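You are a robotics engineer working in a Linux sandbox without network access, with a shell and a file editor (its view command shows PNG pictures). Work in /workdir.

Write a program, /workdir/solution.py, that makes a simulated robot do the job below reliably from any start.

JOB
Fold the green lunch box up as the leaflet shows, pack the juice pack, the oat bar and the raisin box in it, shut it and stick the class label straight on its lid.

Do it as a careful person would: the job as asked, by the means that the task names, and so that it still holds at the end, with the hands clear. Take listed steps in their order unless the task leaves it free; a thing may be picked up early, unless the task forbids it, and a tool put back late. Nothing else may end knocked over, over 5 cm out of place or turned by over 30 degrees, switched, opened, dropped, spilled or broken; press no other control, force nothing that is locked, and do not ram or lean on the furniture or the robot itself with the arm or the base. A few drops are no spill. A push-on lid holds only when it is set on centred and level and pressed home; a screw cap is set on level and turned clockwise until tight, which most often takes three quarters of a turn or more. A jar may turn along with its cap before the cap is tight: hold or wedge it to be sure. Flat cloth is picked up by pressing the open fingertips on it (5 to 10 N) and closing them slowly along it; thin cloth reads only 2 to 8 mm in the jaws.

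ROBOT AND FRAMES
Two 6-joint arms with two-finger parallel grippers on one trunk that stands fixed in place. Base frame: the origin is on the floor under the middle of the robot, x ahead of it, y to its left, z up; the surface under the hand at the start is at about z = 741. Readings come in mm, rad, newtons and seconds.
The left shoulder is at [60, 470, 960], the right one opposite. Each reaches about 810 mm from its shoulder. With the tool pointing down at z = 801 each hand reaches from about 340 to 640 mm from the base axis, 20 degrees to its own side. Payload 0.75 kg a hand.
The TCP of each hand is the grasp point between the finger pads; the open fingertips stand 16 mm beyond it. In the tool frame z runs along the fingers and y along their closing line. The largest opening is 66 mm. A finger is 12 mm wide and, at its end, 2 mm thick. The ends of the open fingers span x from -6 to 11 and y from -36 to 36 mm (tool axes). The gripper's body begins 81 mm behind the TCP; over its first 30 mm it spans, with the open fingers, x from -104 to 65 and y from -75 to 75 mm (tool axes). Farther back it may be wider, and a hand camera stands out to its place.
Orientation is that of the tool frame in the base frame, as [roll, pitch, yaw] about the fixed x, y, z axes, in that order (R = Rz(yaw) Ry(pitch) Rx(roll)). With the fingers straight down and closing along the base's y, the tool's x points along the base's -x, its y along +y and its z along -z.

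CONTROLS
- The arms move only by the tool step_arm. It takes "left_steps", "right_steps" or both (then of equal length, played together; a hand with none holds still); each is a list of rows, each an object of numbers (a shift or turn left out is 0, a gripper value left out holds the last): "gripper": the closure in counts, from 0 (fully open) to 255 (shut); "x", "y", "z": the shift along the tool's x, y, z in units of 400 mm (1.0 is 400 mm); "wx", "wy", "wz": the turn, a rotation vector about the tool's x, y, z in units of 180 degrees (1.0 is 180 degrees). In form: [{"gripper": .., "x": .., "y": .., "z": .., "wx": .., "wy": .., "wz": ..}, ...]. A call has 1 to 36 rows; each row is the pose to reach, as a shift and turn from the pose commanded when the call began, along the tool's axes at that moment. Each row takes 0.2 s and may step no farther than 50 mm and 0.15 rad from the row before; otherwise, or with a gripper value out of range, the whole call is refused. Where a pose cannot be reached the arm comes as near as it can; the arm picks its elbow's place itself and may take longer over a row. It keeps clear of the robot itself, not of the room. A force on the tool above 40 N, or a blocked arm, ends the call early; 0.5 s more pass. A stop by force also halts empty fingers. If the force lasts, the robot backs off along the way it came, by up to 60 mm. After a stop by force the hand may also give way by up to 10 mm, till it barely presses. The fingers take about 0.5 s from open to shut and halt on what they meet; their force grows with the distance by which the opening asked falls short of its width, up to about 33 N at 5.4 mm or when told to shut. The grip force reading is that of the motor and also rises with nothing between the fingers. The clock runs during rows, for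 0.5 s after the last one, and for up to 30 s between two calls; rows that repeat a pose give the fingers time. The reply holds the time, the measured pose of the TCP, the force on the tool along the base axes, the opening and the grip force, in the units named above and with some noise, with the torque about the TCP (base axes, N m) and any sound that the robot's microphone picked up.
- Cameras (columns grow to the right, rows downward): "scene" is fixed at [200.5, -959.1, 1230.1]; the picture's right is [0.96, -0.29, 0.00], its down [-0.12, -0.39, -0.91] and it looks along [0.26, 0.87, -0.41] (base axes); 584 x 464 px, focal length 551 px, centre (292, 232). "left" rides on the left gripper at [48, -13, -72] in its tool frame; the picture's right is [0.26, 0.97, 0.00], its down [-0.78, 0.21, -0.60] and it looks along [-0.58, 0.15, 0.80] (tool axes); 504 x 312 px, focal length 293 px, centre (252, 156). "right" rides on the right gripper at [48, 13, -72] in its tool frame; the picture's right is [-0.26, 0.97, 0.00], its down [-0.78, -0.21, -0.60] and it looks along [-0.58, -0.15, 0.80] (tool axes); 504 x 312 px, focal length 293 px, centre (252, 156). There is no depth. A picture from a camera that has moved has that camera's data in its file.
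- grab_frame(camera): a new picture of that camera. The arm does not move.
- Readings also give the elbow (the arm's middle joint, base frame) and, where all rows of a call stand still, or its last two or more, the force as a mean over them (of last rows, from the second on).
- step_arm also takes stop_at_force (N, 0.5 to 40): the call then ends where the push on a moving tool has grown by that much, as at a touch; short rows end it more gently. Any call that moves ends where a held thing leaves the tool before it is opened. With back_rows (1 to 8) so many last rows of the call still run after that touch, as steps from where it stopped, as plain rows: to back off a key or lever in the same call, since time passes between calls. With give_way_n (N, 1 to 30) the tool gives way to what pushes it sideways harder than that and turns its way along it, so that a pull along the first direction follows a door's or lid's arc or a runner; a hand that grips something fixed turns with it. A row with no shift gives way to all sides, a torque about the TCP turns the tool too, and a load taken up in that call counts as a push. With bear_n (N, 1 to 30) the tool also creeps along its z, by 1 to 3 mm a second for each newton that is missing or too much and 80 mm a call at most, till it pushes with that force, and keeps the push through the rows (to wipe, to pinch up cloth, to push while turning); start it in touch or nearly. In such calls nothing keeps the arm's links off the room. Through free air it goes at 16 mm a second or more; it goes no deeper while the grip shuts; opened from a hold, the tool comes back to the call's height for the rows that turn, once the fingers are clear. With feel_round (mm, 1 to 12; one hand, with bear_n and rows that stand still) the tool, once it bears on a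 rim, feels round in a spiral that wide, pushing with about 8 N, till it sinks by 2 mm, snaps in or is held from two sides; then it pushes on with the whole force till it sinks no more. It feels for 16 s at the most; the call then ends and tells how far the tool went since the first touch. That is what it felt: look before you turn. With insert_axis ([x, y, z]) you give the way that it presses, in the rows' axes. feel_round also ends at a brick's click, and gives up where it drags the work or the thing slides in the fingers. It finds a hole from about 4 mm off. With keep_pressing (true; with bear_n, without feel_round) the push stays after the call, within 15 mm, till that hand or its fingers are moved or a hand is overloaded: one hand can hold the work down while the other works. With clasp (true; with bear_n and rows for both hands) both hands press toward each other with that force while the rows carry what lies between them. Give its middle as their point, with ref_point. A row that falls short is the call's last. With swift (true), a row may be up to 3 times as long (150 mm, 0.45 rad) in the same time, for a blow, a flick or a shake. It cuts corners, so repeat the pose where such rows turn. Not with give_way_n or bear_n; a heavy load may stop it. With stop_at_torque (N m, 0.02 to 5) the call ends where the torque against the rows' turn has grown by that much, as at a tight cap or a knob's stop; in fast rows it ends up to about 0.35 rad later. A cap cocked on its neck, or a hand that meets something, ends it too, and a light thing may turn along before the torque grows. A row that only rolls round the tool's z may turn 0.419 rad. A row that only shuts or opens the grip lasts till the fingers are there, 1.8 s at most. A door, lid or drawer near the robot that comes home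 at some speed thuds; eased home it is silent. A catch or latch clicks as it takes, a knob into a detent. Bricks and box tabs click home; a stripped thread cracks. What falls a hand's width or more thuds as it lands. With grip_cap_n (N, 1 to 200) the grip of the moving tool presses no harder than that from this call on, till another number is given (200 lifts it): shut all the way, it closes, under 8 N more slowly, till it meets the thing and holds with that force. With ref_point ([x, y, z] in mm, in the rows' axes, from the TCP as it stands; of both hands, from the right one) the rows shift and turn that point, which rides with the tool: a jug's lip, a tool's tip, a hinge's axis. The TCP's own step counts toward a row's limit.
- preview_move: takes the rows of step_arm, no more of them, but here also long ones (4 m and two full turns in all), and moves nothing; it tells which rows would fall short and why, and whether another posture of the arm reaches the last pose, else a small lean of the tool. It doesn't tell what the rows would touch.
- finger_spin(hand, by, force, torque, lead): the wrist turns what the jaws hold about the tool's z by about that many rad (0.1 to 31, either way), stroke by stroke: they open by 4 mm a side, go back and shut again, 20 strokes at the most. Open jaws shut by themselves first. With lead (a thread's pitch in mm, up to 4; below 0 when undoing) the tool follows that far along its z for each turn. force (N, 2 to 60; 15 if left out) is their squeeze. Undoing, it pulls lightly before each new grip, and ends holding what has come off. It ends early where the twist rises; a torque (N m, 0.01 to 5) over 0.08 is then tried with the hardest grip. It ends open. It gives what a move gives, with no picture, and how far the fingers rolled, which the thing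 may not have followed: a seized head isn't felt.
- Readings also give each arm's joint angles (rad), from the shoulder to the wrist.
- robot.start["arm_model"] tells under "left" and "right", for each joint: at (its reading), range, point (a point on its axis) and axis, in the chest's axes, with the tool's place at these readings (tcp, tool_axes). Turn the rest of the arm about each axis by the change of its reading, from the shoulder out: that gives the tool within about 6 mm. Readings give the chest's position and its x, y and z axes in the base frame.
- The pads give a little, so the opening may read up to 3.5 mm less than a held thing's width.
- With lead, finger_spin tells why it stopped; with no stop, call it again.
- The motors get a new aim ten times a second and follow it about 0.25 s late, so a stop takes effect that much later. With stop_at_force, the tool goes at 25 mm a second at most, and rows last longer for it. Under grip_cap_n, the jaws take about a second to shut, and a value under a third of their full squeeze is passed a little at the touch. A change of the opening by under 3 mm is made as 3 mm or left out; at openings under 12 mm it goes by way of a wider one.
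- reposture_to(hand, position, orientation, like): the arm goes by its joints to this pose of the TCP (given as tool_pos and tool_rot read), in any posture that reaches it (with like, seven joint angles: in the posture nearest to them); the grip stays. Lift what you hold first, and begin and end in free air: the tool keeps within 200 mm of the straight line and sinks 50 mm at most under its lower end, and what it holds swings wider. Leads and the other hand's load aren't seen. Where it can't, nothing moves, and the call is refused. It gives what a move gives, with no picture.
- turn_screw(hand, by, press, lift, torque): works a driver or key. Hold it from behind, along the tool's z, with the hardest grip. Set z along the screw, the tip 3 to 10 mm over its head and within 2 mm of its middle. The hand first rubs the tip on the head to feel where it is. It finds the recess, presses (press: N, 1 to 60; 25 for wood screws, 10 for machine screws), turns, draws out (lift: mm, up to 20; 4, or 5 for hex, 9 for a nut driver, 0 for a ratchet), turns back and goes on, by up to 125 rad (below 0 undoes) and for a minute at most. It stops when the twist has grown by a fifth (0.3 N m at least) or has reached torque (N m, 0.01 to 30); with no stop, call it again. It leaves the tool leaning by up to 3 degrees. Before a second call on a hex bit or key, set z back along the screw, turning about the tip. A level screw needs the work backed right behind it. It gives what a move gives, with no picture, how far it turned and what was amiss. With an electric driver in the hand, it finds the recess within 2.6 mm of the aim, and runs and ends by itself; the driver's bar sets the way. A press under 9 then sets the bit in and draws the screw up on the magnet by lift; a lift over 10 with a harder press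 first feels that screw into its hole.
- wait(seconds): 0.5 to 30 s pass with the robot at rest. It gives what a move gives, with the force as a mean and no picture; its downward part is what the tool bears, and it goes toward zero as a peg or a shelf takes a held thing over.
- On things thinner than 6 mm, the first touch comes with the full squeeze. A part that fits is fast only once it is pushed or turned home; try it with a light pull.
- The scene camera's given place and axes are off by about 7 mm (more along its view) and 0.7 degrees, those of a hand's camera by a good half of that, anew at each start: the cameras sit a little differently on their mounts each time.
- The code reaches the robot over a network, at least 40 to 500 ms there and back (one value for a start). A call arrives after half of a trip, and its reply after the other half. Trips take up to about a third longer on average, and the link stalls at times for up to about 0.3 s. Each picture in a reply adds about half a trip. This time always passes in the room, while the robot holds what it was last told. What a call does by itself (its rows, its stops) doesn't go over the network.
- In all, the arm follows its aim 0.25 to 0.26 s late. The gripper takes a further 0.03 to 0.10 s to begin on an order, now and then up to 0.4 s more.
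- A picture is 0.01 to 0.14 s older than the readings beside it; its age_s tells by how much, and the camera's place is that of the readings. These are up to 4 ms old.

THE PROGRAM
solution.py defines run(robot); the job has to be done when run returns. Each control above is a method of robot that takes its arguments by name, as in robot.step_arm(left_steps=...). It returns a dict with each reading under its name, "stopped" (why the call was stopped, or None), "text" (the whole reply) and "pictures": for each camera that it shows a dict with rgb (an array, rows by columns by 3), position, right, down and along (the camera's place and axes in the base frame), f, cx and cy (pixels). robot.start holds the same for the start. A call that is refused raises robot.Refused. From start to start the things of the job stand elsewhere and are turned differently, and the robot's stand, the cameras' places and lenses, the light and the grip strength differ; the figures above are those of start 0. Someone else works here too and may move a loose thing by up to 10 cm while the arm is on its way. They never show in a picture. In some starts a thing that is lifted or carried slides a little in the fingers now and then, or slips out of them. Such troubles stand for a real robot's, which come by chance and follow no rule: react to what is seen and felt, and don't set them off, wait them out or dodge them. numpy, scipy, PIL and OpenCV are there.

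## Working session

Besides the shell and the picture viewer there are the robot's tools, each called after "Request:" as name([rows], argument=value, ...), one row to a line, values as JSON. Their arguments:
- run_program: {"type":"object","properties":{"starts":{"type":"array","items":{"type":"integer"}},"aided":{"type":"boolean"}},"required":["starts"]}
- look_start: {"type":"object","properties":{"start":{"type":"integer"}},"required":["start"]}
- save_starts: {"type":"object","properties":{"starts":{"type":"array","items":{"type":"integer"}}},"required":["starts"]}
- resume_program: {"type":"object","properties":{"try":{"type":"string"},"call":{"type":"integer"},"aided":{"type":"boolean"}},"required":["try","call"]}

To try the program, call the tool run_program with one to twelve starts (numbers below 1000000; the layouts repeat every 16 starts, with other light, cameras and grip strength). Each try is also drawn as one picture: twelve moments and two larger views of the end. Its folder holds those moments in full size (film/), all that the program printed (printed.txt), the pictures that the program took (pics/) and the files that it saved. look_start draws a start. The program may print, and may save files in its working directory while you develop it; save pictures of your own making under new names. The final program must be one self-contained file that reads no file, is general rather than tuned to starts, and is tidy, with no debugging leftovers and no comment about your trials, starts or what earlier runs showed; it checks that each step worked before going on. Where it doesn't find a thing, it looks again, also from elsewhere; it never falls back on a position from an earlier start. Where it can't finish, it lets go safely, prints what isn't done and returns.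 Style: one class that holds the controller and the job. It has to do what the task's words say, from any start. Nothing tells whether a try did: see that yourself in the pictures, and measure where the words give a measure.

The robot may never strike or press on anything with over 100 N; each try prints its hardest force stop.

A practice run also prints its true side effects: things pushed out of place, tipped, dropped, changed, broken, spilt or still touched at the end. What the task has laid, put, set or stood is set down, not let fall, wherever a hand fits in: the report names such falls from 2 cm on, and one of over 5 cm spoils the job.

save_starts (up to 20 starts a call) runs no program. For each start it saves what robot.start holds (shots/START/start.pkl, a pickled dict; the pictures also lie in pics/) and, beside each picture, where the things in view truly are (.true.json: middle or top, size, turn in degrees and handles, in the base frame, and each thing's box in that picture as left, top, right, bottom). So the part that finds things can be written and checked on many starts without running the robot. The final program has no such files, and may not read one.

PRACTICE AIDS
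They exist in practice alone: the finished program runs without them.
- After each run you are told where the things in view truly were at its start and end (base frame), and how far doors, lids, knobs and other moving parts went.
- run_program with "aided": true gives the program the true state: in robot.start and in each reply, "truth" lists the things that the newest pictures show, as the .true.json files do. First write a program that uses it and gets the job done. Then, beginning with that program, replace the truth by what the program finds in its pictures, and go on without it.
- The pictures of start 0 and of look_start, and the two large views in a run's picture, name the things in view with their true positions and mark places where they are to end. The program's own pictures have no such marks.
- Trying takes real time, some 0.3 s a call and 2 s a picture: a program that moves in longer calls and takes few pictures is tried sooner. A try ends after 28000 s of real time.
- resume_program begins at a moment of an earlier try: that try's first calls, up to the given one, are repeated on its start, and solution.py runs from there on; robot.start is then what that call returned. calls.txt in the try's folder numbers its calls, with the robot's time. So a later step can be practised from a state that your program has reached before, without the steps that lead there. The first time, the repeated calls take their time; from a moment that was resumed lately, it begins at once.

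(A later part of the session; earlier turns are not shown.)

```bash
cd /workdir && cat > dev/dbg.py <<'E'
s=open('/workdir/solution.py').read()
s=s.replace("        cost = np.where((rooms.max(0) > 0.05)","        print('WAY free',count,'leeway',leeway[(corners(range(29), range(29), range(36)) == (14, 14, 0)).all(1)],'reach',np.isfinite(cost[:count]).sum(),'goals',(rooms.max(0)>.05).sum(),'both',(np.isfinite(cost[:count])&(rooms.max(0)>.05)).sum())\n        cost = np.where((rooms.max(0) > 0.05)")
s=s.replace("            if possible and self.choose(slide):","            print('  try',places[path[-1]],possible,slide.name,bool(self.choose(slide)))\n            if possible and self.choose(slide):")
open('/workdir/solution.py','w').write(s)
E
python dev/dbg.py; dev/mall.sh 4 6 7 9 11 14 >/dev/null; for i in 4 6 7 9 11 14; do head -9 /tmp/mo_$i.txt | grep -v -e MARK -e Setback; done
```

```text
START 4 cpu 13 pics 23
DO 41 t71 lift the front pinching r 50 -40 0 -1 @355 -97 -100 r475/-152
WAY free 2854 leeway [22.6] reach 2818 goals 376 both 376
  try [ 435. -137.   20.] True drag the box True
DO 54 t81 drag the box dragging r 30 1 @355 -97 -100 r475/-152
WAY free 3140 leeway [11.3] reach 71 goals 437 both 0

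START 6 cpu 10 pics 24
WAY free 1944 leeway [22.6] reach 39 goals 1322 both 1
  try [ 337.   25. -102.] True drag the box True
DO 42 t75 drag the box dragging l 30 1 @297 25 -102 r504/-40
DO 50 t81 lift the front pinching l 40 40 12 1 @337 25 -102 r524/-44
WAY free 2027 leeway [16.] reach 40 goals 134 both 0

START 7 cpu 5 pics 27
DO 43 t61 lift the front pinching l 50 -40 0 -1 @347 133 156 r443/-154
DO 56 t72 fold the front raising_front l 143 -35 15 -1 @347 133 156 r443/-154
DO 65 t89 lift the left back ear pinching r 50 78 12 1 @347 133 156 r668/91
WAY free 786 leeway [16.] reach 248 goals 11 both 0

START 9 cpu 6 pics 21
DO 42 t77 lift the front pinching l 40 40 12 1 @340 28 -110 r523/-52
WAY free 1217 leeway [35.8] reach 18 goals 141 both 0

START 11 cpu 6 pics 21
DO 43 t75 lift the front pinching l 40 40 12 1 @377 -28 -81 r590/-23
WAY free 1036 leeway [32.] reach 123 goals 16 both 0

START 14 cpu 4 pics 17
WAY free 2823 leeway [41.8] reach 1 goals 436 both 0
```

```bash
cd /workdir && cat dev/mont.py; python dev/mont.py /tmp/m.png 4 0.82 0 $(for i in $(seq 0 15); do echo shots/$i/pics/000_scene.png; done); ls shots
```

```text
import sys
from PIL import Image, ImageDraw
# usage: mont.py out cols scale rot files...
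out,cols,sc,rot=sys.argv[1],int(sys.argv[2]),float(sys.argv[3]),int(sys.argv[4])
ims=[]
for f in sys.argv[5:]:
    im=Image.open(f).convert('RGB').rotate(rot,expand=True)
    im=im.resize((int(im.width*sc),int(im.height*sc)),Image.LANCZOS)
    ImageDraw.Draw(im).text((2,2),f.split('/')[-1],fill=(255,255,0))
    ims.append(im)
w=max(i.width for i in ims);h=max(i.height for i in ims)
W=Image.new('RGB',(w*min(cols,len(ims)),h*((len(ims)+cols-1)//cols)))
for k,i in enumerate(ims): W.paste(i,(w*(k%cols),h*(k//cols)))
W.save(out)
0
1
10
11
12
13
14
15
2
3
4
5
6
7
8
9
```

View /tmp/m.png

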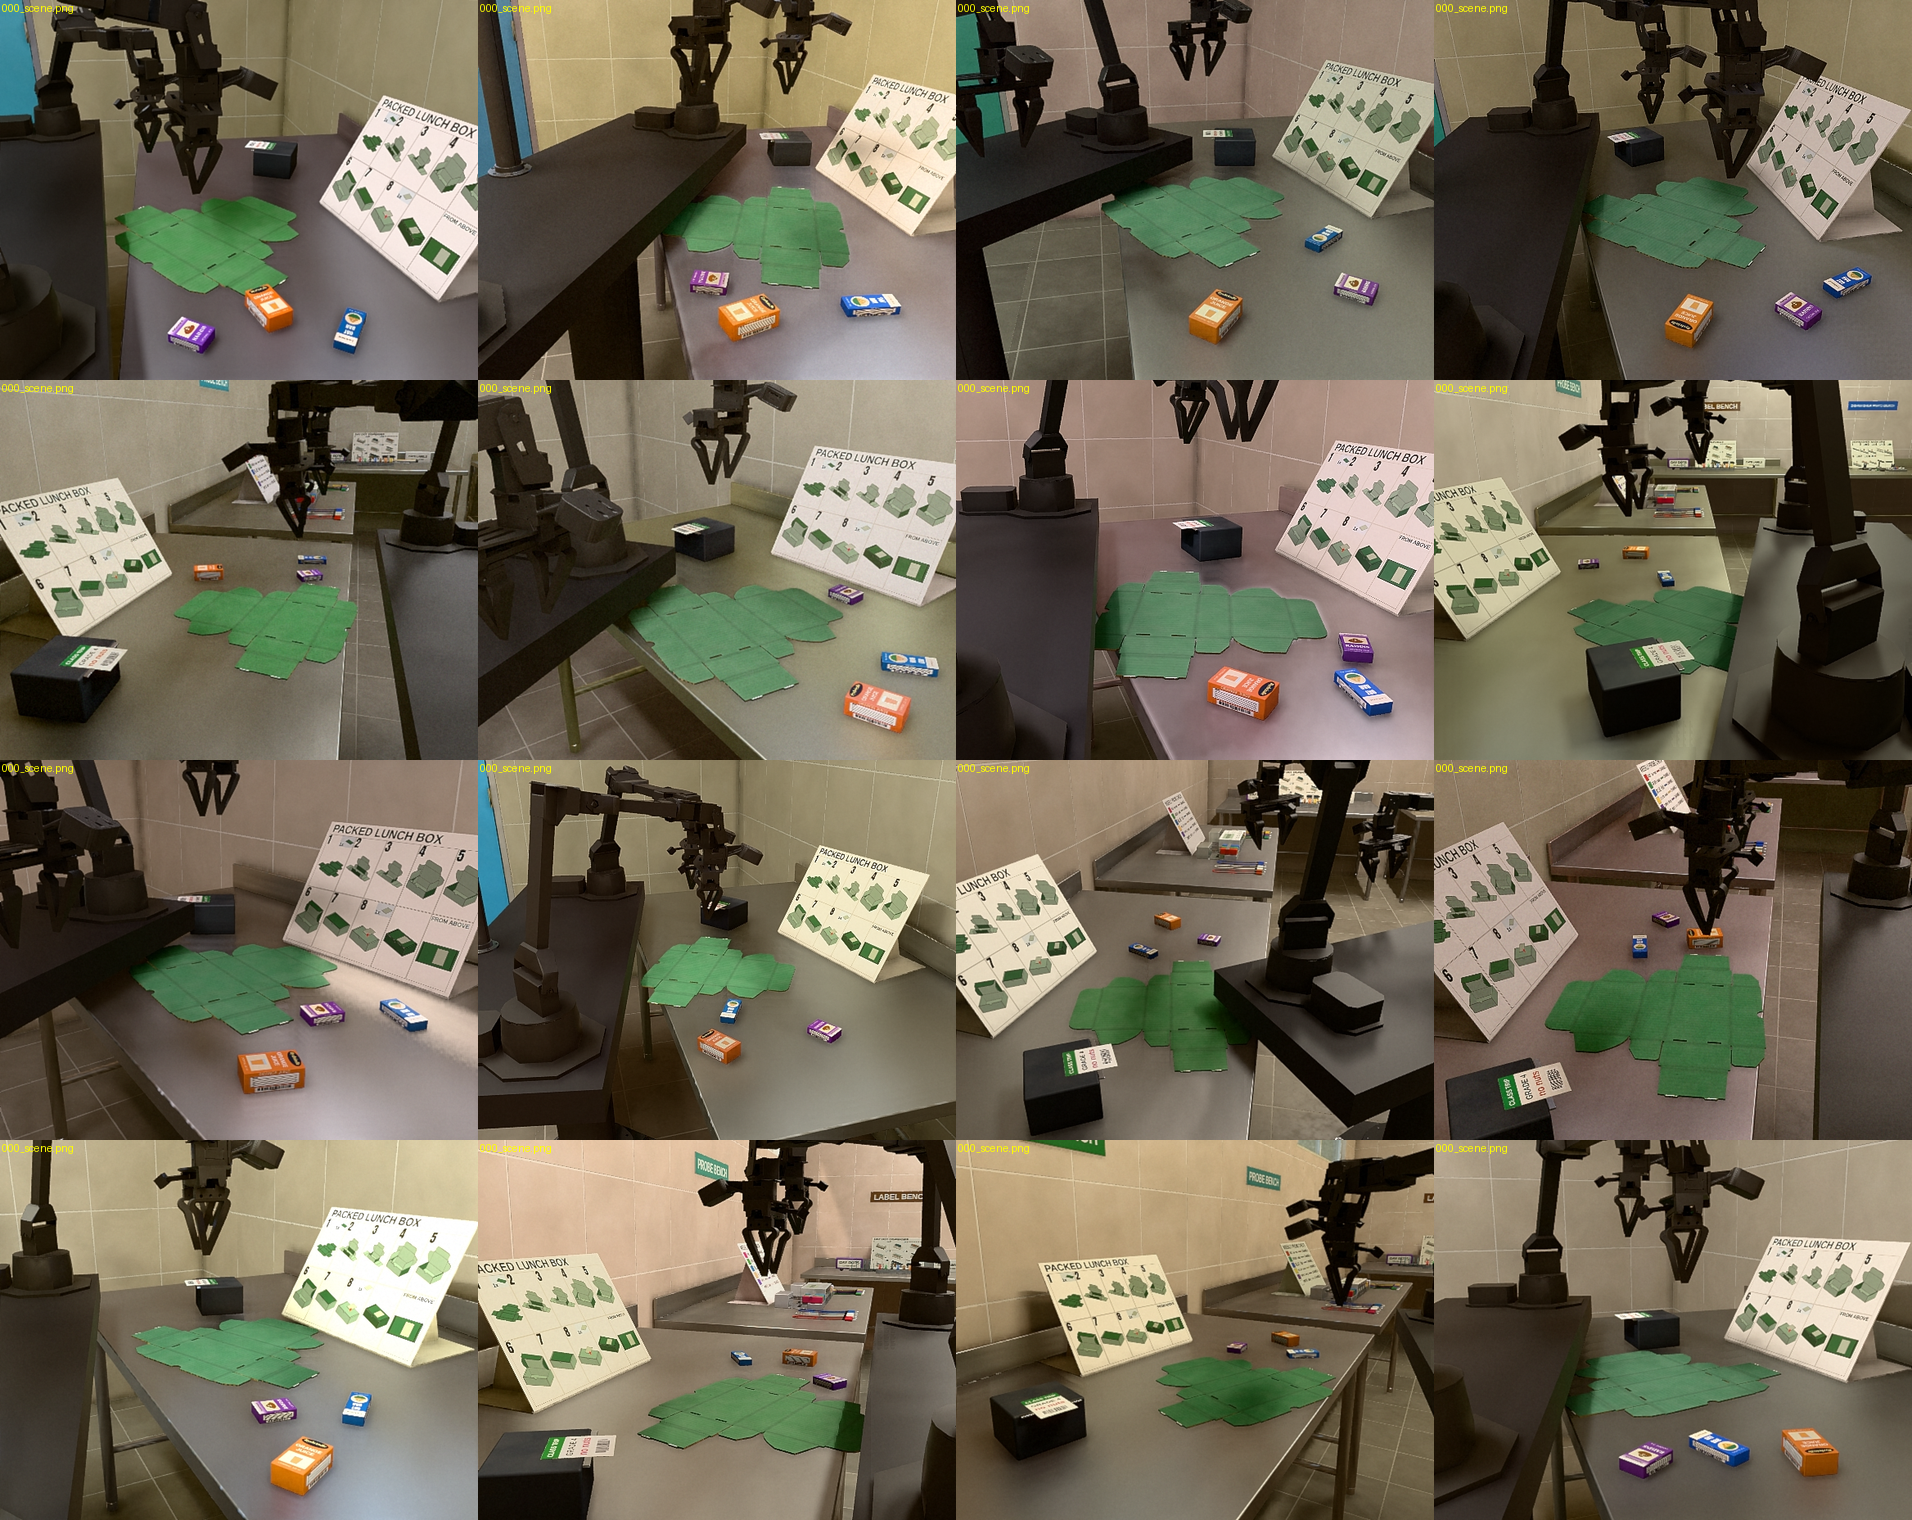

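```bash
cd /workdir && python - <<'E'
import sys; sys.path.insert(0,'dev')
from ed import *
put('50','''
    def coverage(self, view, sums, faces, poses):
        """For each pose, the votes that the faces cover; sums holds the votes added up along each row of the picture."""
        pixels = self.project(view, np.einsum('pij,fcj->pfci', poses[:, :3, :3], faces) + poses[:, None, None, :3, 3])
        sides = np.roll(pixels, -1, axis=2) - pixels
        spots = pixels[..., None, :] + sides[..., None, :] * np.arange(0.025, 1, 0.05)[:, None] + (0.5, 1)
        spots = np.clip(spots, 0, np.array(sums.shape[::-1]) - 1)
        along = self.sample(sums, spots.reshape(len(poses), -1, 2)).reshape(spots.shape[:-1]).mean(-1)
        winding = np.sign(((pixels[..., 0] + sides[..., 0] / 2) * sides[..., 1]).sum(-1))
        return (winding * (along * sides[..., 1]).sum(-1)).sum(-1)

    def locate(self, clues, guess, spans):
        """The level pose near a guess (x, y, yaw, z) that covers most votes, and their sum. A clue is (view, votes, faces)."""
        clues = [(view, np.cumsum(np.pad(np.float32(votes), 1), axis=1), faces) for view, votes, faces in clues]
        best = np.array([guess], float)
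        for count, narrowing in [(2000, 1)] + [(300, 0.25 * 0.7 ** i) for i in range(12)]:
            trials = best[self.random.integers(len(best), size=count)] + narrowing * self.random.uniform(-1, 1, (count, 4)) * spans
            poses = standing(trials, trials[:, 3])
            scores = sum(self.coverage(*clue, poses) for clue in clues)
            best = trials[np.argsort(-scores)[:20]]
        return poses[scores.argmax()], scores.max()
''')
sub('00','''    poses = np.tile(shift(height * Z), (len(places), 1, 1))
    poses[:, :2, 0], poses[:, :2, 1], poses[:, :2, 3] = polar(1, places[:, 2]).T, polar(1, places[:, 2] + 90).T, places[:, :2]
''','''    poses = np.tile(np.eye(4), (len(places), 1, 1))
    poses[:, :2, 0], poses[:, :2, 1] = polar(1, places[:, 2]).T, polar(1, places[:, 2] + 90).T
    poses[:, :2, 3], poses[:, 2, 3] = places[:, :2], height
''')
E
cat > dev/off.py <<'E'
# offline helper: job(i) gives a LunchBoxJob on the saved start i
import glob,pickle,json,sys
exec(compile(''.join(open(f).read() for f in sorted(glob.glob('/workdir/dev/src/*.py'))),'src','exec'))
np.set_printoptions(precision=1,suppress=True,linewidth=200)
class Still:
    class Refused(Exception): pass
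    def __init__(s,i): s.start=pickle.load(open(f'/workdir/shots/{i}/start.pkl','rb'))
    def grab_frame(s,camera): return s.start
def truth(i): return {t['name']:t for f in glob.glob(f'/workdir/shots/{i}/pics/*.true.json') for t in json.load(open(f))['things']}
def job(i):
    j=LunchBoxJob(Still(i)); j.find_blank(); return j
TAB=((346,-134,-7,135),(406,114,31,279),(318,360,54,147),(354,-8,14,157),(355,-97,-1,120),(324,430,55,105),(297,25,12,164),(347,133,12,133),(309,389,52,226),(340,28,14,145),(195,639,54,136),(377,-28,4,115),(413,209,15,194),(417,-10,0,219),(506,25,-13,119),(372,-6,12,211))
def tile(ims,cols,f='/tmp/m.png'):
    ims=[np.uint8(np.clip(i if i.ndim==3 else np.dstack([i]*3),0,255)) for i in ims]; ims+=[0*ims[0]]*(-len(ims)%cols)
    cv2.imwrite(f,np.vstack([np.hstack(ims[k:k+cols]) for k in range(0,len(ims),cols)])[...,::-1])
E
cat > /tmp/c.py <<'E'
import sys; sys.path.insert(0,'/workdir/dev')
from off import *
# corners read off the montage: foot left, foot right, top right, top left
C={9:[(778,940),(879,982),(928,870),(821,845)],12:[(287,1319),(410,1367),(477,1220),(332,1207)],14:[(1076,1376),(1194,1351),(1155,1255),(1037,1262)],2:[(1273,158),(1373,217),(1433,83),(1324,60)]}
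for i,c in C.items():
    j=job(i); v=j.snap('scene'); px=(np.array(c)-(478*(i%4),380*(i//4)))/0.8185
    cx,cy,n,d=TAB[i]
    def q(p): return apply(shift(vec(p[0],p[1],j.state[TABLE]))@turn(Z,p[2]),np.array([(0,p[3]/2,0),(0,-p[3]/2,0),(p[4],-p[3]/2,p[5]),(p[4],p[3]/2,p[5])]))
    r=least_squares(lambda p:(j.project(v,q(p))-px).ravel(),[cx+300*cos(n),cy+300*sin(n),n,400,130,220]); print(i,r.x,n,abs(r.fun).max().round(1),(r.x[:2]-(cx,cy))@polar(1,n)+d)
E
python /tmp/c.py
```

```text
9 [728.6  52.8  32.6 370.3 159.  273.2] 14 1.2 528.1122942213691
12 [692.4 219.3  19.3 392.7 139.6 268.3] 15 1.8 466.55331924954083
14 [ 837.4 -101.6  -32.5  365.   200.7  263.3] -13 1.0 470.3551563323011
2 [478.5 726.1  61.2 381.7 117.5 272.5] 54 4.3 537.5647585252414
```

Request:
save_starts(starts=[16,17,18,19,20,21,22,23,24,25,26,27,28,29,30,31,32,33,34,35])

```text
shots/16: start.pkl, pics/000_scene.true.json, pics/000_right.true.json, pics/000_left.true.json
shots/17: start.pkl, pics/000_scene.true.json, pics/000_right.true.json, pics/000_left.true.json
shots/18: start.pkl, pics/000_scene.true.json, pics/000_right.true.json, pics/000_left.true.json
shots/19: start.pkl, pics/000_scene.true.json, pics/000_right.true.json, pics/000_left.true.json
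shots/20: start.pkl, pics/000_scene.true.json, pics/000_right.true.json, pics/000_left.true.json
shots/21: start.pkl, pics/000_scene.true.json, pics/000_right.true.json, pics/000_left.true.json
shots/22: start.pkl, pics/000_scene.true.json, pics/000_right.true.json, pics/000_left.true.json
shots/23: start.pkl, pics/000_scene.true.json, pics/000_right.true.json, pics/000_left.true.json
shots/24: start.pkl, pics/000_scene.true.json, pics/000_right.true.json, pics/000_left.true.json
shots/25: start.pkl, pics/000_scene.true.json, pics/000_right.true.json, pics/000_left.true.json
shots/26: start.pkl, pics/000_scene.true.json, pics/000_right.true.json, pics/000_left.true.json
shots/27: start.pkl, pics/000_scene.true.json, pics/000_right.true.json, pics/000_left.true.json
shots/28: start.pkl, pics/000_scene.true.json, pics/000_right.true.json, pics/000_left.true.json
shots/29: start.pkl, pics/000_scene.true.json, pics/000_right.true.json, pics/000_left.true.json
shots/30: start.pkl, pics/000_scene.true.json, pics/000_right.true.json, pics/000_left.true.json
shots/31: start.pkl, pics/000_scene.true.json, pics/000_right.true.json, pics/000_left.true.json
shots/32: start.pkl, pics/000_scene.true.json, pics/000_right.true.json, pics/000_left.true.json
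shots/33: start.pkl, pics/000_scene.true.json, pics/000_right.true.json, pics/000_left.true.json
shots/34: start.pkl, pics/000_scene.true.json, pics/000_right.true.json, pics/000_left.true.json
shots/35: start.pkl, pics/000_scene.true.json, pics/000_right.true.json, pics/000_left.true.json
```

Request:
save_starts(starts=[36,37,38,39,40,41,42,43,44,45,46,47])

```text
shots/36: start.pkl, pics/000_scene.true.json, pics/000_right.true.json, pics/000_left.true.json
shots/37: start.pkl, pics/000_scene.true.json, pics/000_right.true.json, pics/000_left.true.json
shots/38: start.pkl, pics/000_scene.true.json, pics/000_right.true.json, pics/000_left.true.json
shots/39: start.pkl, pics/000_scene.true.json, pics/000_right.true.json, pics/000_left.true.json
shots/40: start.pkl, pics/000_scene.true.json, pics/000_right.true.json, pics/000_left.true.json
shots/41: start.pkl, pics/000_scene.true.json, pics/000_right.true.json, pics/000_left.true.json
shots/42: start.pkl, pics/000_scene.true.json, pics/000_right.true.json, pics/000_left.true.json
shots/43: start.pkl, pics/000_scene.true.json, pics/000_right.true.json, pics/000_left.true.json
shots/44: start.pkl, pics/000_scene.true.json, pics/000_right.true.json, pics/000_left.true.json
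shots/45: start.pkl, pics/000_scene.true.json, pics/000_right.true.json, pics/000_left.true.json
shots/46: start.pkl, pics/000_scene.true.json, pics/000_right.true.json, pics/000_left.true.json
shots/47: start.pkl, pics/000_scene.true.json, pics/000_right.true.json, pics/000_left.true.json
```

```bash
cd /workdir && cat > /tmp/c.py <<'E'
import sys,time; sys.path.insert(0,'/workdir/dev')
from off import *
import os
LEAF=np.array([[(0,190,0),(0,-190,0),(155,-190,268),(155,190,268)]],float)
S={}
if os.path.exists('/tmp/S.pkl'): S=pickle.load(open('/tmp/S.pkl','rb'))
ims=[];R={}
for i in range(48):
    if i not in S: j=job(i); S[i]=(j.state,j.covariance)
    j=LunchBoxJob(Still(i)); j.state,j.covariance=S[i]
    v=j.snap('scene'); cx,cy,n,d=TAB[i%16]; b=truth(i)['green lunch box']
    if norm(j.state[:2]-b['centre'][:2])>30 or abs(wrap(j.state[YAW]-b['yaw']))>3: print('BLANK',i,j.state[:4],b['centre'],b['yaw'])
    L=np.log(v.rgb.mean(2)+10)
    paper=cv2.morphologyEx(L,cv2.MORPH_CLOSE,np.ones((9,9)))
    ink=np.clip(paper-L-0.1,0,0.3)*(paper>np.percentile(L,70))
    votes=np.clip(paper-cv2.GaussianBlur(paper,(0,0),12),-0.15,0.15)+ink-0.02
    P,s=max((j.locate([(v,votes,LEAF)],(*(j.state[:2]+polar(330,a)),a,j.state[TABLE]),(150,150,40,0)) for a in (-30,10,50,90)),key=lambda r:r[1])
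    T=shift(vec(cx,cy,j.state[TABLE]))@turn(Z,n)@shift(-d*X); Q=inv(T)@P
    R.setdefault(i%16,[]).append('%.0f %.0f %.0f s%.0f'%(*Q[:2,3],bearing(Q[:,0]),s))
    if 16<=i<32:
        g=corners(np.arange(800,-200,-4),np.arange(900,-900,-4),(0,)).reshape(250,450,3)+Q[1,3]*Y
        im=j.sample(v.rgb,j.project(v,apply(T,g))); im[200,::4]=(255,0,0); cv2.polylines(im,[np.int32([((900+Q[1,3]-p[1])/4,(800-p[0])/4) for p in apply(Q,LEAF[0])])],True,(255,0,0)); ims.append(im)
pickle.dump(S,open('/tmp/S.pkl','wb'))
for k,r in R.items(): print(k,' | '.join(r))
tile(ims,4)
print([truth(i)['green lunch box']['centre'] for i in (0,16,32)],[truth(i)['juice pack']['centre'] for i in (0,16,32)])
E
time python /tmp/c.py
```

```text
BLANK 25 [-2975.8  4199.7   741.    312. ] [340.0, 28.0, 749.0] -110.0
BLANK 47 [ 4651.9 11023.5   741.     78. ] [494.0, 127.0, 733.0] 27.0
0 499 -84 16 s1880 | 500 -64 15 s1510 | 510 -58 16 s1840
1 482 95 8 s1191 | 518 114 13 s1297 | 504 133 9 s1331
2 533 80 10 s1402 | 232 -463 -36 s1425 | 52 -405 -39 s1876
3 451 36 -2 s1620 | 485 53 0 s1660 | 482 44 0 s1298
4 509 -2 -12 s1553 | 531 -1 -4 s1347 | 533 4 -12 s954
5 518 40 19 s1317 | 451 18 13 s1574 | 511 83 14 s1267
6 553 77 6 s1500 | 472 671 53 s921 | 554 46 6 s1912
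7 473 -143 -15 s944 | 558 -576 79 s498 | 159 -452 132 s772
8 440 -144 12 s1597 | 573 -47 25 s1167 | 241 -500 -30 s1367
9 528 -63 18 s1371 | -1585 5189 101 s56 | 533 -62 15 s1336
10 490 1 -14 s1379 | -6 -601 -60 s1630 | -41 -668 -50 s1134
11 -15 489 43 s1375 | 543 -32 -4 s1188 | 426 -58 7 s1724
12 472 -61 12 s1309 | 446 -43 9 s1991 | 422 -205 4 s1390
13 532 -42 -12 s997 | 531 -20 -10 s1373 | 584 -144 0 s1714
14 485 -66 -16 s1254 | 346 -216 -15 s1627 | 359 -92 -12 s1379
15 510 137 18 s1645 | 636 241 16 s960 | 6603 10000 62 s55
[[346.0, -134.0, 742.0], [346.0, -134.0, 745.0], [346.0, -134.0, 734.0]] [[426.0, -389.0, 756.0], [426.0, -389.0, 758.0], [426.0, -389.0, 748.0]]
real	0m35.187s
user	0m37.723s
sys	0m4.153s
```

View /tmp/m.png

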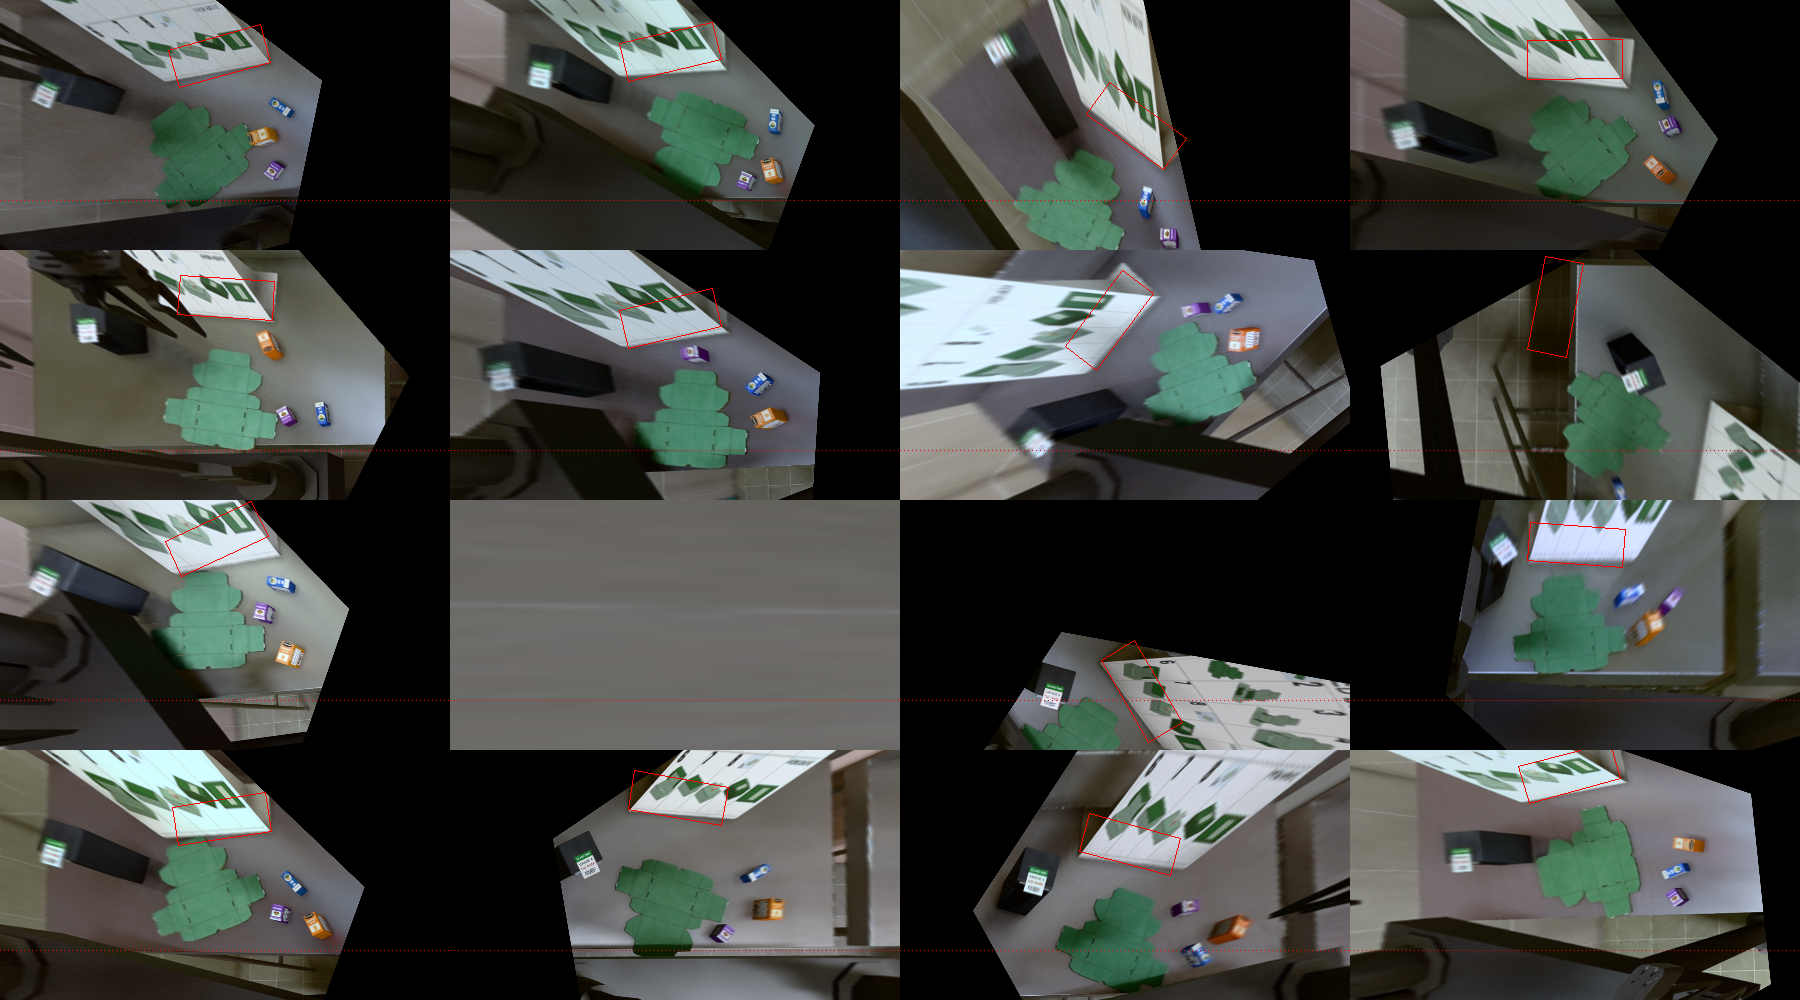

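```bash
cd /workdir && cat > /tmp/c.py <<'E'
import sys,time; sys.path.insert(0,'/workdir/dev')
from off import *
def P(t): return shift(vec(*t['centre'][:2],0))@turn(Z,t['yaw'])
for i in range(16):
    o=[]
    for k in (0,16,32):
        T=truth(i+k); cx,cy,n,d=TAB[i]; M=P(T['green lunch box'])@inv(P(truth(i)['green lunch box'])); tb=M@shift(vec(cx,cy,0))@turn(Z,n)@shift(-d*X)
        r=lambda n:min(((norm((vec(*T[n]['centre'])-SHOULDER[h])[:2]),h[0]) for h in HANDS)) if n in T else (0,'-')
        o.append('n%3.0f d%3.0f box %.0f%s lab %.0f%s it %.0f%s'%(bearing(tb[:,0]),-inv(tb)[0,3],*r('green lunch box'),*r('class label'),*max(r(n) for n in FOOD)))
    print(i,' | '.join(o))
E
python /tmp/c.py
```

```text
0 n -7 d225 box 441r lab 609l it 474r | n -7 d225 box 441r lab 609l it 474r | n -7 d225 box 441r lab 609l it 474r
1 n 31 d128 box 496l lab 230l it 616r | n 31 d128 box 496l lab 230l it 616r | n 31 d128 box 496l lab 230l it 616r
2 n 54 d331 box 280l lab 270l it 684l | n  9 d231 box 552l lab 480l it 693r | n  9 d131 box 508l lab 385l it 605r
3 n 14 d185 box 548r lab 216l it 639r | n 14 d185 box 548r lab 216l it 639r | n 14 d185 box 548r lab 217l it 639r
4 n -1 d237 box 475r lab 606l it 588r | n -1 d237 box 475r lab 606l it 588r | n -1 d237 box 475r lab 606l it 588r
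5 n 55 d433 box 267l lab 327l it 617l | n 55 d385 box 299l lab 264l it 644l | n 55 d433 box 267l lab 327l it 617l
6 n 12 d132 box 504l lab 354l it 590r | n 57 d331 box 255l lab 250l it 623l | n 12 d132 box 504l lab 354l it 590r
7 n 12 d234 box 443l lab 251l it 641r | n-78 d540 box 484r lab 692r it 428r | n-78 d540 box 484r lab 692r it 428r
8 n 52 d271 box 262l lab 234l it 622l | n 52 d271 box 262l lab 234l it 622l | n  7 d212 box 489l lab 451l it 699r
9 n 14 d192 box 523l lab 383l it 561r | n 14 d192 box 523l lab 383l it 561r | n 14 d192 box 523l lab 383l it 561r
10 n 54 d496 box 216l lab 449l it 604l | n  9 d144 box 411l lab 279l it 570r | n  9 d194 box 431l lab 328l it 614r
11 n  4 d259 box 544r lab 492l it 553r | n  4 d359 box 612r lab 585l it 647r | n  4 d259 box 544r lab 492l it 553r
12 n 15 d259 box 439l lab 383l it 631r | n 15 d259 box 439l lab 383l it 631r | n 15 d205 box 538l lab 371l it 543r
13 n -0 d198 box 582r lab 439l it 458r | n -0 d198 box 582r lab 439l it 458r | n -0 d248 box 543r lab 513l it 487r
14 n-13 d368 box 630l lab 721l it 594r | n-13 d224 box 463r lab 581l it 394r | n-13 d270 box 575r lab 620l it 483r
15 n 12 d152 box 559r lab 271l it 470r | n 12 d299 box 553l lab 358l it 632r | n 12 d299 box 553l lab 358l it 632r
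```

```bash
cd /workdir && cat > /tmp/c.py <<'E'
import sys,time; sys.path.insert(0,'/workdir/dev')
from off import *
T=truth(11); print({k:v for k,v in T.items() if 'label' in k})
c=vec(*T['class label']['centre']); o=[]
for f in glob.glob('/workdir/runs/*start11/pics/*_left.json'):
    d=json.load(open(f)); v=c-d['position']
    if norm(v)<300 and unit(v)@d['along']>.9: o.append((round(norm(v)),f[:-5]+'.png'))
print(sorted(o))
import os; os.system('python /workdir/dev/mont.py /tmp/m.png 3 1 0 '+' '.join(f for _,f in sorted(o)[:6]))
E
python /tmp/c.py
```

```text
{'class label': {'name': 'class label', 'centre': [521.0, 297.0, 809.0], 'size': [60.0, 80.0, 0.0], 'yaw': -50.0, 'tilt': 0, 'foot_top_z': [808.0, 810.0], 'box': [328, 191, 388, 227]}}
[]Traceback (most recent call last):
  File "/workdir/dev/mont.py", line 11, in <module>
    w=max(i.width for i in ims);h=max(i.height for i in ims)
ValueError: max() iterable argument is empty
```

View /tmp/m.png

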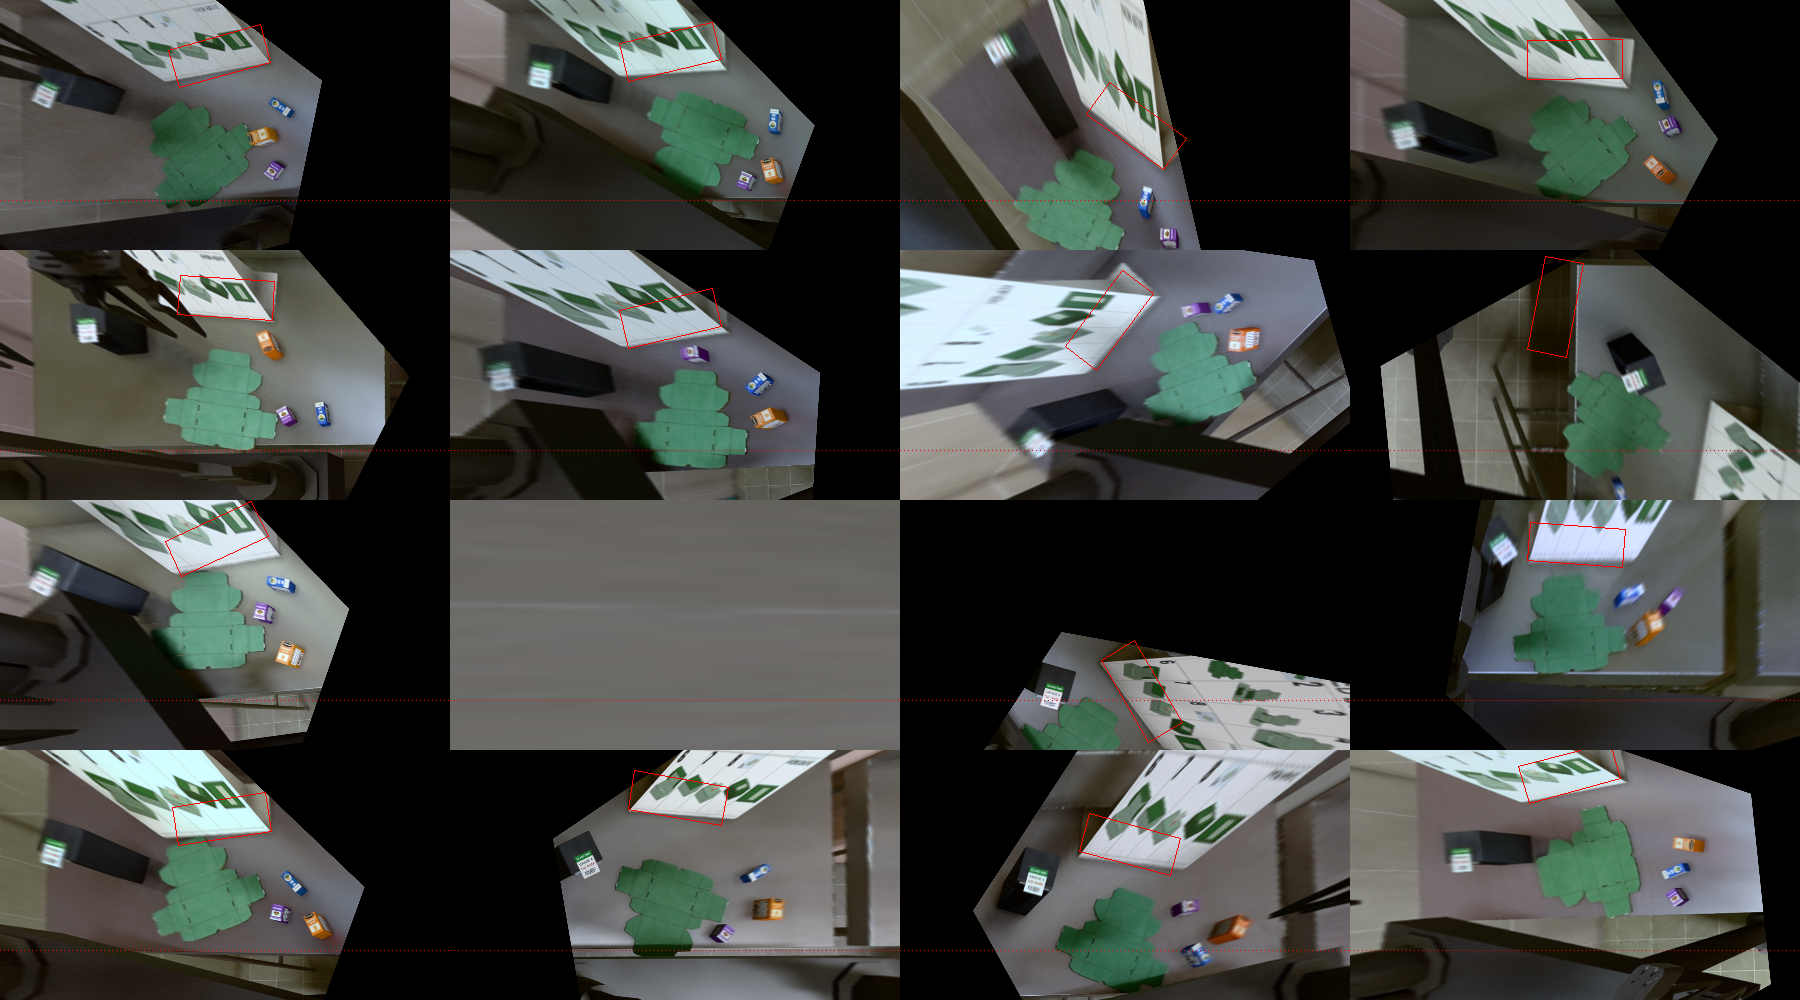

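```bash
cd /workdir && python - <<'E'
import sys; sys.path.insert(0,'dev')
from ed import *
sub('00','''# The estimate:''','''# The label lies on the feeder, its header toward +y; the leaflet leans back toward +x.
LABEL = corners((-30, 30), (-40, 40), (0,))[[0, 1, 3, 2]]
HEADER = corners((-30, 30), (17, 40), (0,))[[0, 1, 3, 2]]
FEEDER = corners((-60, 60), (-17, 102), (-75, 0))
LEAFLET = np.array([(0, 190, 0), (0, -190, 0), (155, -190, 268), (155, 190, 268)], float)
BLOCK_FACES = [(0, 1, 3, 2), (4, 5, 7, 6), (0, 1, 5, 4), (2, 3, 7, 6), (0, 2, 6, 4), (1, 3, 7, 5)]

# The estimate:''')
put('50','''
    def blobs(self, view, mask, height):
        """The patches of a mask that lie near the robot if they are at this height: place, area and pixels, the largest first."""
        _, marks, sizes, middles = cv2.connectedComponentsWithStats(np.uint8(mask))
        found = []
        for i in 1 + np.flatnonzero(sizes[1:, 4] > 8):
            place, right, below = self.on_level(view, middles[i] + [(0, 0), (1, 0), (0, 1)], height)
            if min(norm(place - shoulder) for shoulder in SHOULDER.values()) < 900:
                found.append(SimpleNamespace(place=place, area=sizes[i, 4] * norm(np.cross(right - place, below - place)), mask=marks == i))
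        return sorted(found, key=lambda blob: -blob.area)

    def in_sight(self, view, height, without=()):
        """The pixels in which nothing known hides this level."""
        rows, columns = view.card.shape
        pixels = np.dstack(np.meshgrid(np.arange(1.5, columns, 4), np.arange(1.5, rows, 4)))
        points = self.on_level(view, pixels, height).reshape(-1, 3)
        covered = self.screened(view, points, without=without) | self.hidden(self.eye(view)[0][:3, 3], points, self.box_bodies(), 3)
        return cv2.resize(np.uint8(covered.reshape(pixels.shape[:2])), (columns, rows), interpolation=cv2.INTER_NEAREST) == 0

    @staticmethod
    def standing_out(image, size):
        """Votes for what is brighter than its surroundings once print up to this size is wiped off it, and that print."""
        level = np.log(image + 10)
        paper = cv2.morphologyEx(level, cv2.MORPH_CLOSE, np.ones((size, size)))
        return np.clip(paper - cv2.GaussianBlur(paper, (0, 0), 1.3 * size), -0.15, 0.15) / 0.15, paper - level

    def find_blank(self):
        view = self.snap('scene')
        for blob in self.blobs(view, view.vote > 0, self.state[TABLE])[:3]:
            self.state[:3] = blob.place
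            self.state = self.search([view], self.state, 200, np.arange(0, 360, 10))
            if self.observe([view]):
                return True
        return False

    def find_leaflet(self, view):
        grey = view.rgb.mean(2)
        votes, ink = self.standing_out(grey, 9)
        votes += 6 * np.clip(ink - 0.1, 0, 0.3) * ((grey + 10) * np.exp(ink) > np.percentile(grey, 70) + 10) - 0.13
        votes[self.silhouette(view, self.state) > 0] = -1
        pose, _ = max((self.locate([(view, votes, LEAFLET[None])], (*(self.state[:2] + polar(330, a)), a, self.state[TABLE]), (150, 150, 40, 0))
                       for a in range(-120, 121, 30)), key=lambda fit: fit[1])
        self.things['leaflet'] = SimpleNamespace(body=solid(np.vstack([LEAFLET - 8 * X, LEAFLET * (1.2, 1, 0)]) * (1, 1.05, 1), 14), pose=pose)

    def find_food(self, view, name, floor=0.0):
        """Fits a piece of food, lying so high above the table, to the largest patch of its colour."""
        size, hue = FOOD[name]
        height = self.state[TABLE] + floor + size[2] / 2
        tint, strength, brightness = np.moveaxis(cv2.cvtColor(np.float32(view.rgb), cv2.COLOR_RGB2HSV), 2, 0)
        mask = (np.abs(wrap(tint - 2 * hue)) < 24) & (strength > 0.5) & (strength * brightness > 25)
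        top = size[0] * size[1]
        blobs = [blob for blob in self.blobs(view, mask, height) if 0.02 * top < blob.area < 5 * top]
        if not blobs or blobs[0].area < 0.2 * top:
            return False
        pixels = np.argwhere(sum(blob.mask for blob in blobs if norm(blob.place - blobs[0].place) < 0.8 * size[1]))[:, ::-1]
        patch = cv2.fillConvexPoly(np.zeros(mask.shape, np.uint8), cv2.convexHull(np.int32(pixels)), 1)
        votes = np.where(patch, 1, -1.0 * self.in_sight(view, height, FOOD))
        body = corners(*np.outer(size, (-0.5, 0.5)))
        pose, score = self.locate([(view, votes, body[BLOCK_FACES,])], (*blobs[0].place[:2], 0, height), (25, 25, 90, 0))
        self.quality = score / 2 / patch.sum()
        if score < patch.sum():
            return False
        self.things[name] = SimpleNamespace(body=solid(body), pose=pose)
        return True

    def label_clues(self, view, place):
        pose, focal = self.eye(view)
        size = int(2.5 * focal / norm(place - pose[:3, 3])) * 2 + 1
        return [(view, self.standing_out(view.rgb[..., 1], max(size, 3))[0], LABEL[None]), (view, view.vote, HEADER[None])]

    def find_label(self, view):
        """Seeks a small green patch beside a white one on something black."""
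        height = self.state[TABLE] - FEEDER[0, 2]
        grey = view.rgb.mean(2)
        for blob in self.blobs(view, (view.vote > 0) & self.in_sight(view, self.state[TABLE], ['feeder']), height):
            if 300 < blob.area < 3000:
                pose, _ = self.locate(self.label_clues(view, blob.place), (*blob.place[:2], 0, height), (35, 35, 180, 0))
                white, black = (np.percentile(self.sample(grey, self.project(view, apply(pose, spots))[None]), 70)
                                for spots in (corners(range(-24, 25, 8), range(-32, 9, 8), (0,)), corners((-46, 46), range(0, 81, 10), (0,))))
                self.quality = white, black, blob.area
                if white > max(2.2 * black, 50):
                    self.things['feeder'] = SimpleNamespace(body=solid(np.vstack([FEEDER, LABEL])), pose=pose)
                    return True
        return False
''')
E
cat > /tmp/c.py <<'E'
import sys,time; sys.path.insert(0,'/workdir/dev')
from off import *
def P(t): return shift(vec(*t['centre']))@turn(Z,t['yaw'])
S={}
for i in range(int(sys.argv[1]),48,2):
    j=job(i); T=truth(i); v=j.snap('scene'); j.find_leaflet(v); M=P(T['green lunch box'])@inv(j.footing()); Q=inv(j.footing())@j.things['leaflet'].pose
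    o='%2d %2d b%.0f leaf %.0f %.0f %.0f'%(i%16,i,norm(j.state[:2]-T['green lunch box']['centre'][:2]),*Q[:2,3],bearing(Q[:,0]))
    for n in FOOD:
        if j.find_food(v,n): D=inv(P(T[n]))@M@j.things[n].pose; o+=' | %.0f %.0f q%.1f'%(norm(D[:2,3]),wrap(bearing(D[:,0]),180),j.quality)
        else: o+=' | NONE'
    if j.find_label(v): D=inv(P(T['class label']))@M@j.things['feeder'].pose; o+=' | L %.0f %.0f q%.1f'%(norm(D[:2,3]),bearing(D[:,0]),j.quality[0]/j.quality[1])
    else: o+=' | NO LABEL'
    print(o); pickle.dump({n:(t.body.corners,M@t.pose) for n,t in j.things.items()},open(f'/workdir/shots/{i}/things.pkl','wb'))
E
export OMP_NUM_THREADS=1; (python /tmp/c.py 0 & python /tmp/c.py 1; wait) | sort -n
```

```text
 0  0 b9 leaf 276 248 69 | 0 0 q1.0 | 1 0 q1.0 | 0 -0 q0.7 | L 2 1 q4.0
 0 16 b11 leaf 251 277 66 | 1 -1 q1.0 | 1719 -8 q1.0 | NONE | NO LABEL
 0 32 b1 leaf 272 264 69 | 3 0 q1.0 | 2 1 q1.0 | 1 0 q0.7 | L 7 -0 q3.8
 1  1 b4 leaf 161 -152 -60 | 3 1 q0.9 | 5 -1 q0.9 | NONE | L 7 1 q2.6
 1 17 b9 leaf 194 -171 -55 | 4 1 q1.0 | 3 1 q0.9 | NONE | L 1 0 q4.5
 1 33 b19 leaf 182 -161 -59 | 4 1 q0.9 | 2 1 q0.9 | 2 1 q0.7 | L 7 0 q4.3
 2  2 b8 leaf 71 384 79 | 3 0 q1.0 | 3 8 q0.7 | NONE | L 8 0 q4.2
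 2 18 b14 leaf 72 374 78 | 1166 48 q0.8 | 7 13 q0.7 | NONE | L 5 3 q3.0
 2 34 b5 leaf 123 282 75 | 2 0 q1.0 | 3 1 q0.9 | 5 4 q0.7 | L 7 0 q4.1
 3  3 b14 leaf 163 254 48 | 3 -1 q1.0 | 2 1 q1.0 | 11 27 q0.5 | L 6 2 q3.5
 3 19 b7 leaf 160 287 53 | 177 52 q0.8 | NONE | 3 2 q0.7 | L 7 -3 q3.6
 3 35 b16 leaf 161 270 53 | 12 -1 q0.8 | NONE | 4 1 q0.9 | L 10 -1 q3.3
 4  4 b18 leaf -80 391 87 | 2 2 q0.9 | NONE | NONE | L 8 -2 q3.7
 4 20 b14 leaf -49 404 95 | 5 -1 q0.9 | 4 1 q0.8 | NONE | L 10 -1 q3.9
 4 36 b5 leaf -59 407 86 | 2 2 q0.9 | NONE | NONE | L 7 -2 q2.9
 5  5 b8 leaf 540 -168 19 | 267 -23 q0.6 | 5 -0 q0.9 | NONE | L 6 1 q3.3
 5 21 b9 leaf -98 397 108 | 5 1 q1.0 | 5 -0 q0.9 | NONE | L 3 -0 q4.1
 5 37 b16 leaf -97 397 108 | NONE | 3 -1 q0.9 | NONE | L 7 2 q2.9
 6  6 b4 leaf -220 328 121 | 3 0 q0.9 | 3 -1 q1.0 | 4 -5 q0.7 | L 5 2 q3.1
 6 22 b7 leaf -228 335 124 | NONE | NONE | NONE | L 6 -4 q3.8
 6 38 b15 leaf -198 321 121 | 2 0 q1.0 | 2 -1 q1.0 | 3 -3 q0.8 | NO LABEL
 7  7 b13 leaf 517 -321 -9 | NONE | NONE | NONE | L 514 -21 qinf
 7 23 b19 leaf -345 -82 -165 | 504 -1 q0.6 | NONE | NONE | L 5 -1 q4.6
 7 39 b14 leaf -348 -76 -161 | 1028 -82 q0.8 | 5 -0 q0.7 | NONE | L 2 -1 q4.5
 8  8 b9 leaf 116 276 102 | 1 0 q1.0 | 4 -5 q0.8 | NONE | L 10 -2 q4.3
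 8 24 b20 leaf 83 317 109 | NONE | 3 -2 q0.9 | NONE | L 9 3 q3.2
 8 40 b18 leaf 99 294 103 | 287 -47 q0.8 | NONE | NONE | L 4 6 q3.7
 9  9 b17 leaf -153 337 143 | NONE | NONE | NONE | L 34 26 q2.7
 9 25 b6 leaf -165 334 140 | 2 -0 q1.0 | 4 6 q0.8 | NONE | L 6 -1 q3.3
 9 41 b24 leaf -158 335 140 | NONE | NONE | NONE | L 8 -1 q3.7
10 10 b11 leaf 72 337 63 | 1016 -59 q0.7 | NONE | NONE | L 2 0 q4.7
10 26 b7 leaf -555 -103 -126 | 4 -1 q0.9 | 1087 -24 q1.0 | NONE | L 1 1 q5.0
10 42 b7 leaf 132 281 72 | NONE | 5 -1 q0.9 | NONE | L 5 -4 q3.7
11 11 b10 leaf -481 -205 -106 | NONE | 917 -53 q0.9 | NONE | L 3 0 q4.3
11 27 b7 leaf 58 316 81 | 2 11 q0.9 | 972 -29 q1.0 | NONE | L 7 -2 q4.4
11 43 b13 leaf 96 314 91 | 2 0 q1.0 | 3 -2 q0.9 | 3 -2 q0.9 | NO LABEL
12 12 b12 leaf 145 248 81 | 4 3 q0.8 | NONE | NONE | L 5 -1 q2.8
12 28 b23 leaf 152 229 78 | 5 -1 q0.9 | NONE | NONE | L 10 -2 q4.8
12 44 b5 leaf 154 238 73 | 0 -0 q1.0 | 3 -1 q1.0 | NONE | NO LABEL
13 13 b11 leaf 261 429 89 | 5 3 q0.9 | NONE | NONE | L 6 -1 q3.2
13 29 b5 leaf 75 -299 -82 | 672 -12 q0.7 | 923 -31 q1.0 | NONE | L 6 -0 q4.9
13 45 b13 leaf 39 -307 -71 | NONE | 1 0 q0.9 | NONE | NO LABEL
14 14 b13 leaf -82 358 95 | 2 -5 q0.9 | NONE | NONE | L 3 -1 q4.5
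14 30 b2 leaf -79 369 96 | 666 19 q0.7 | NONE | NONE | L 7 -1 q5.1
14 46 b9 leaf -82 337 99 | NONE | 910 76 q0.8 | NONE | L 4 -1 q4.4
15 15 b13 leaf 313 53 4 | 3 -3 q0.8 | 1 -0 q0.9 | NONE | L 1 2 q3.4
15 31 b8 leaf 304 56 1 | 5 -1 q0.6 | 6 -6 q0.7 | NONE | L 6 -1 q3.5
15 47 b23 leaf 303 52 3 | NONE | NONE | 33 34 q1.0 | NO LABEL/tmp/c.py:11: RuntimeWarning: divide by zero encountered in scalar divide
  if j.find_label(v): D=inv(P(T['class label']))@M@j.things['feeder'].pose; o+=' | L %.0f %.0f q%.1f'%(norm(D[:2,3]),bearing(D[:,0]),j.quality[0]/j.quality[1])
```

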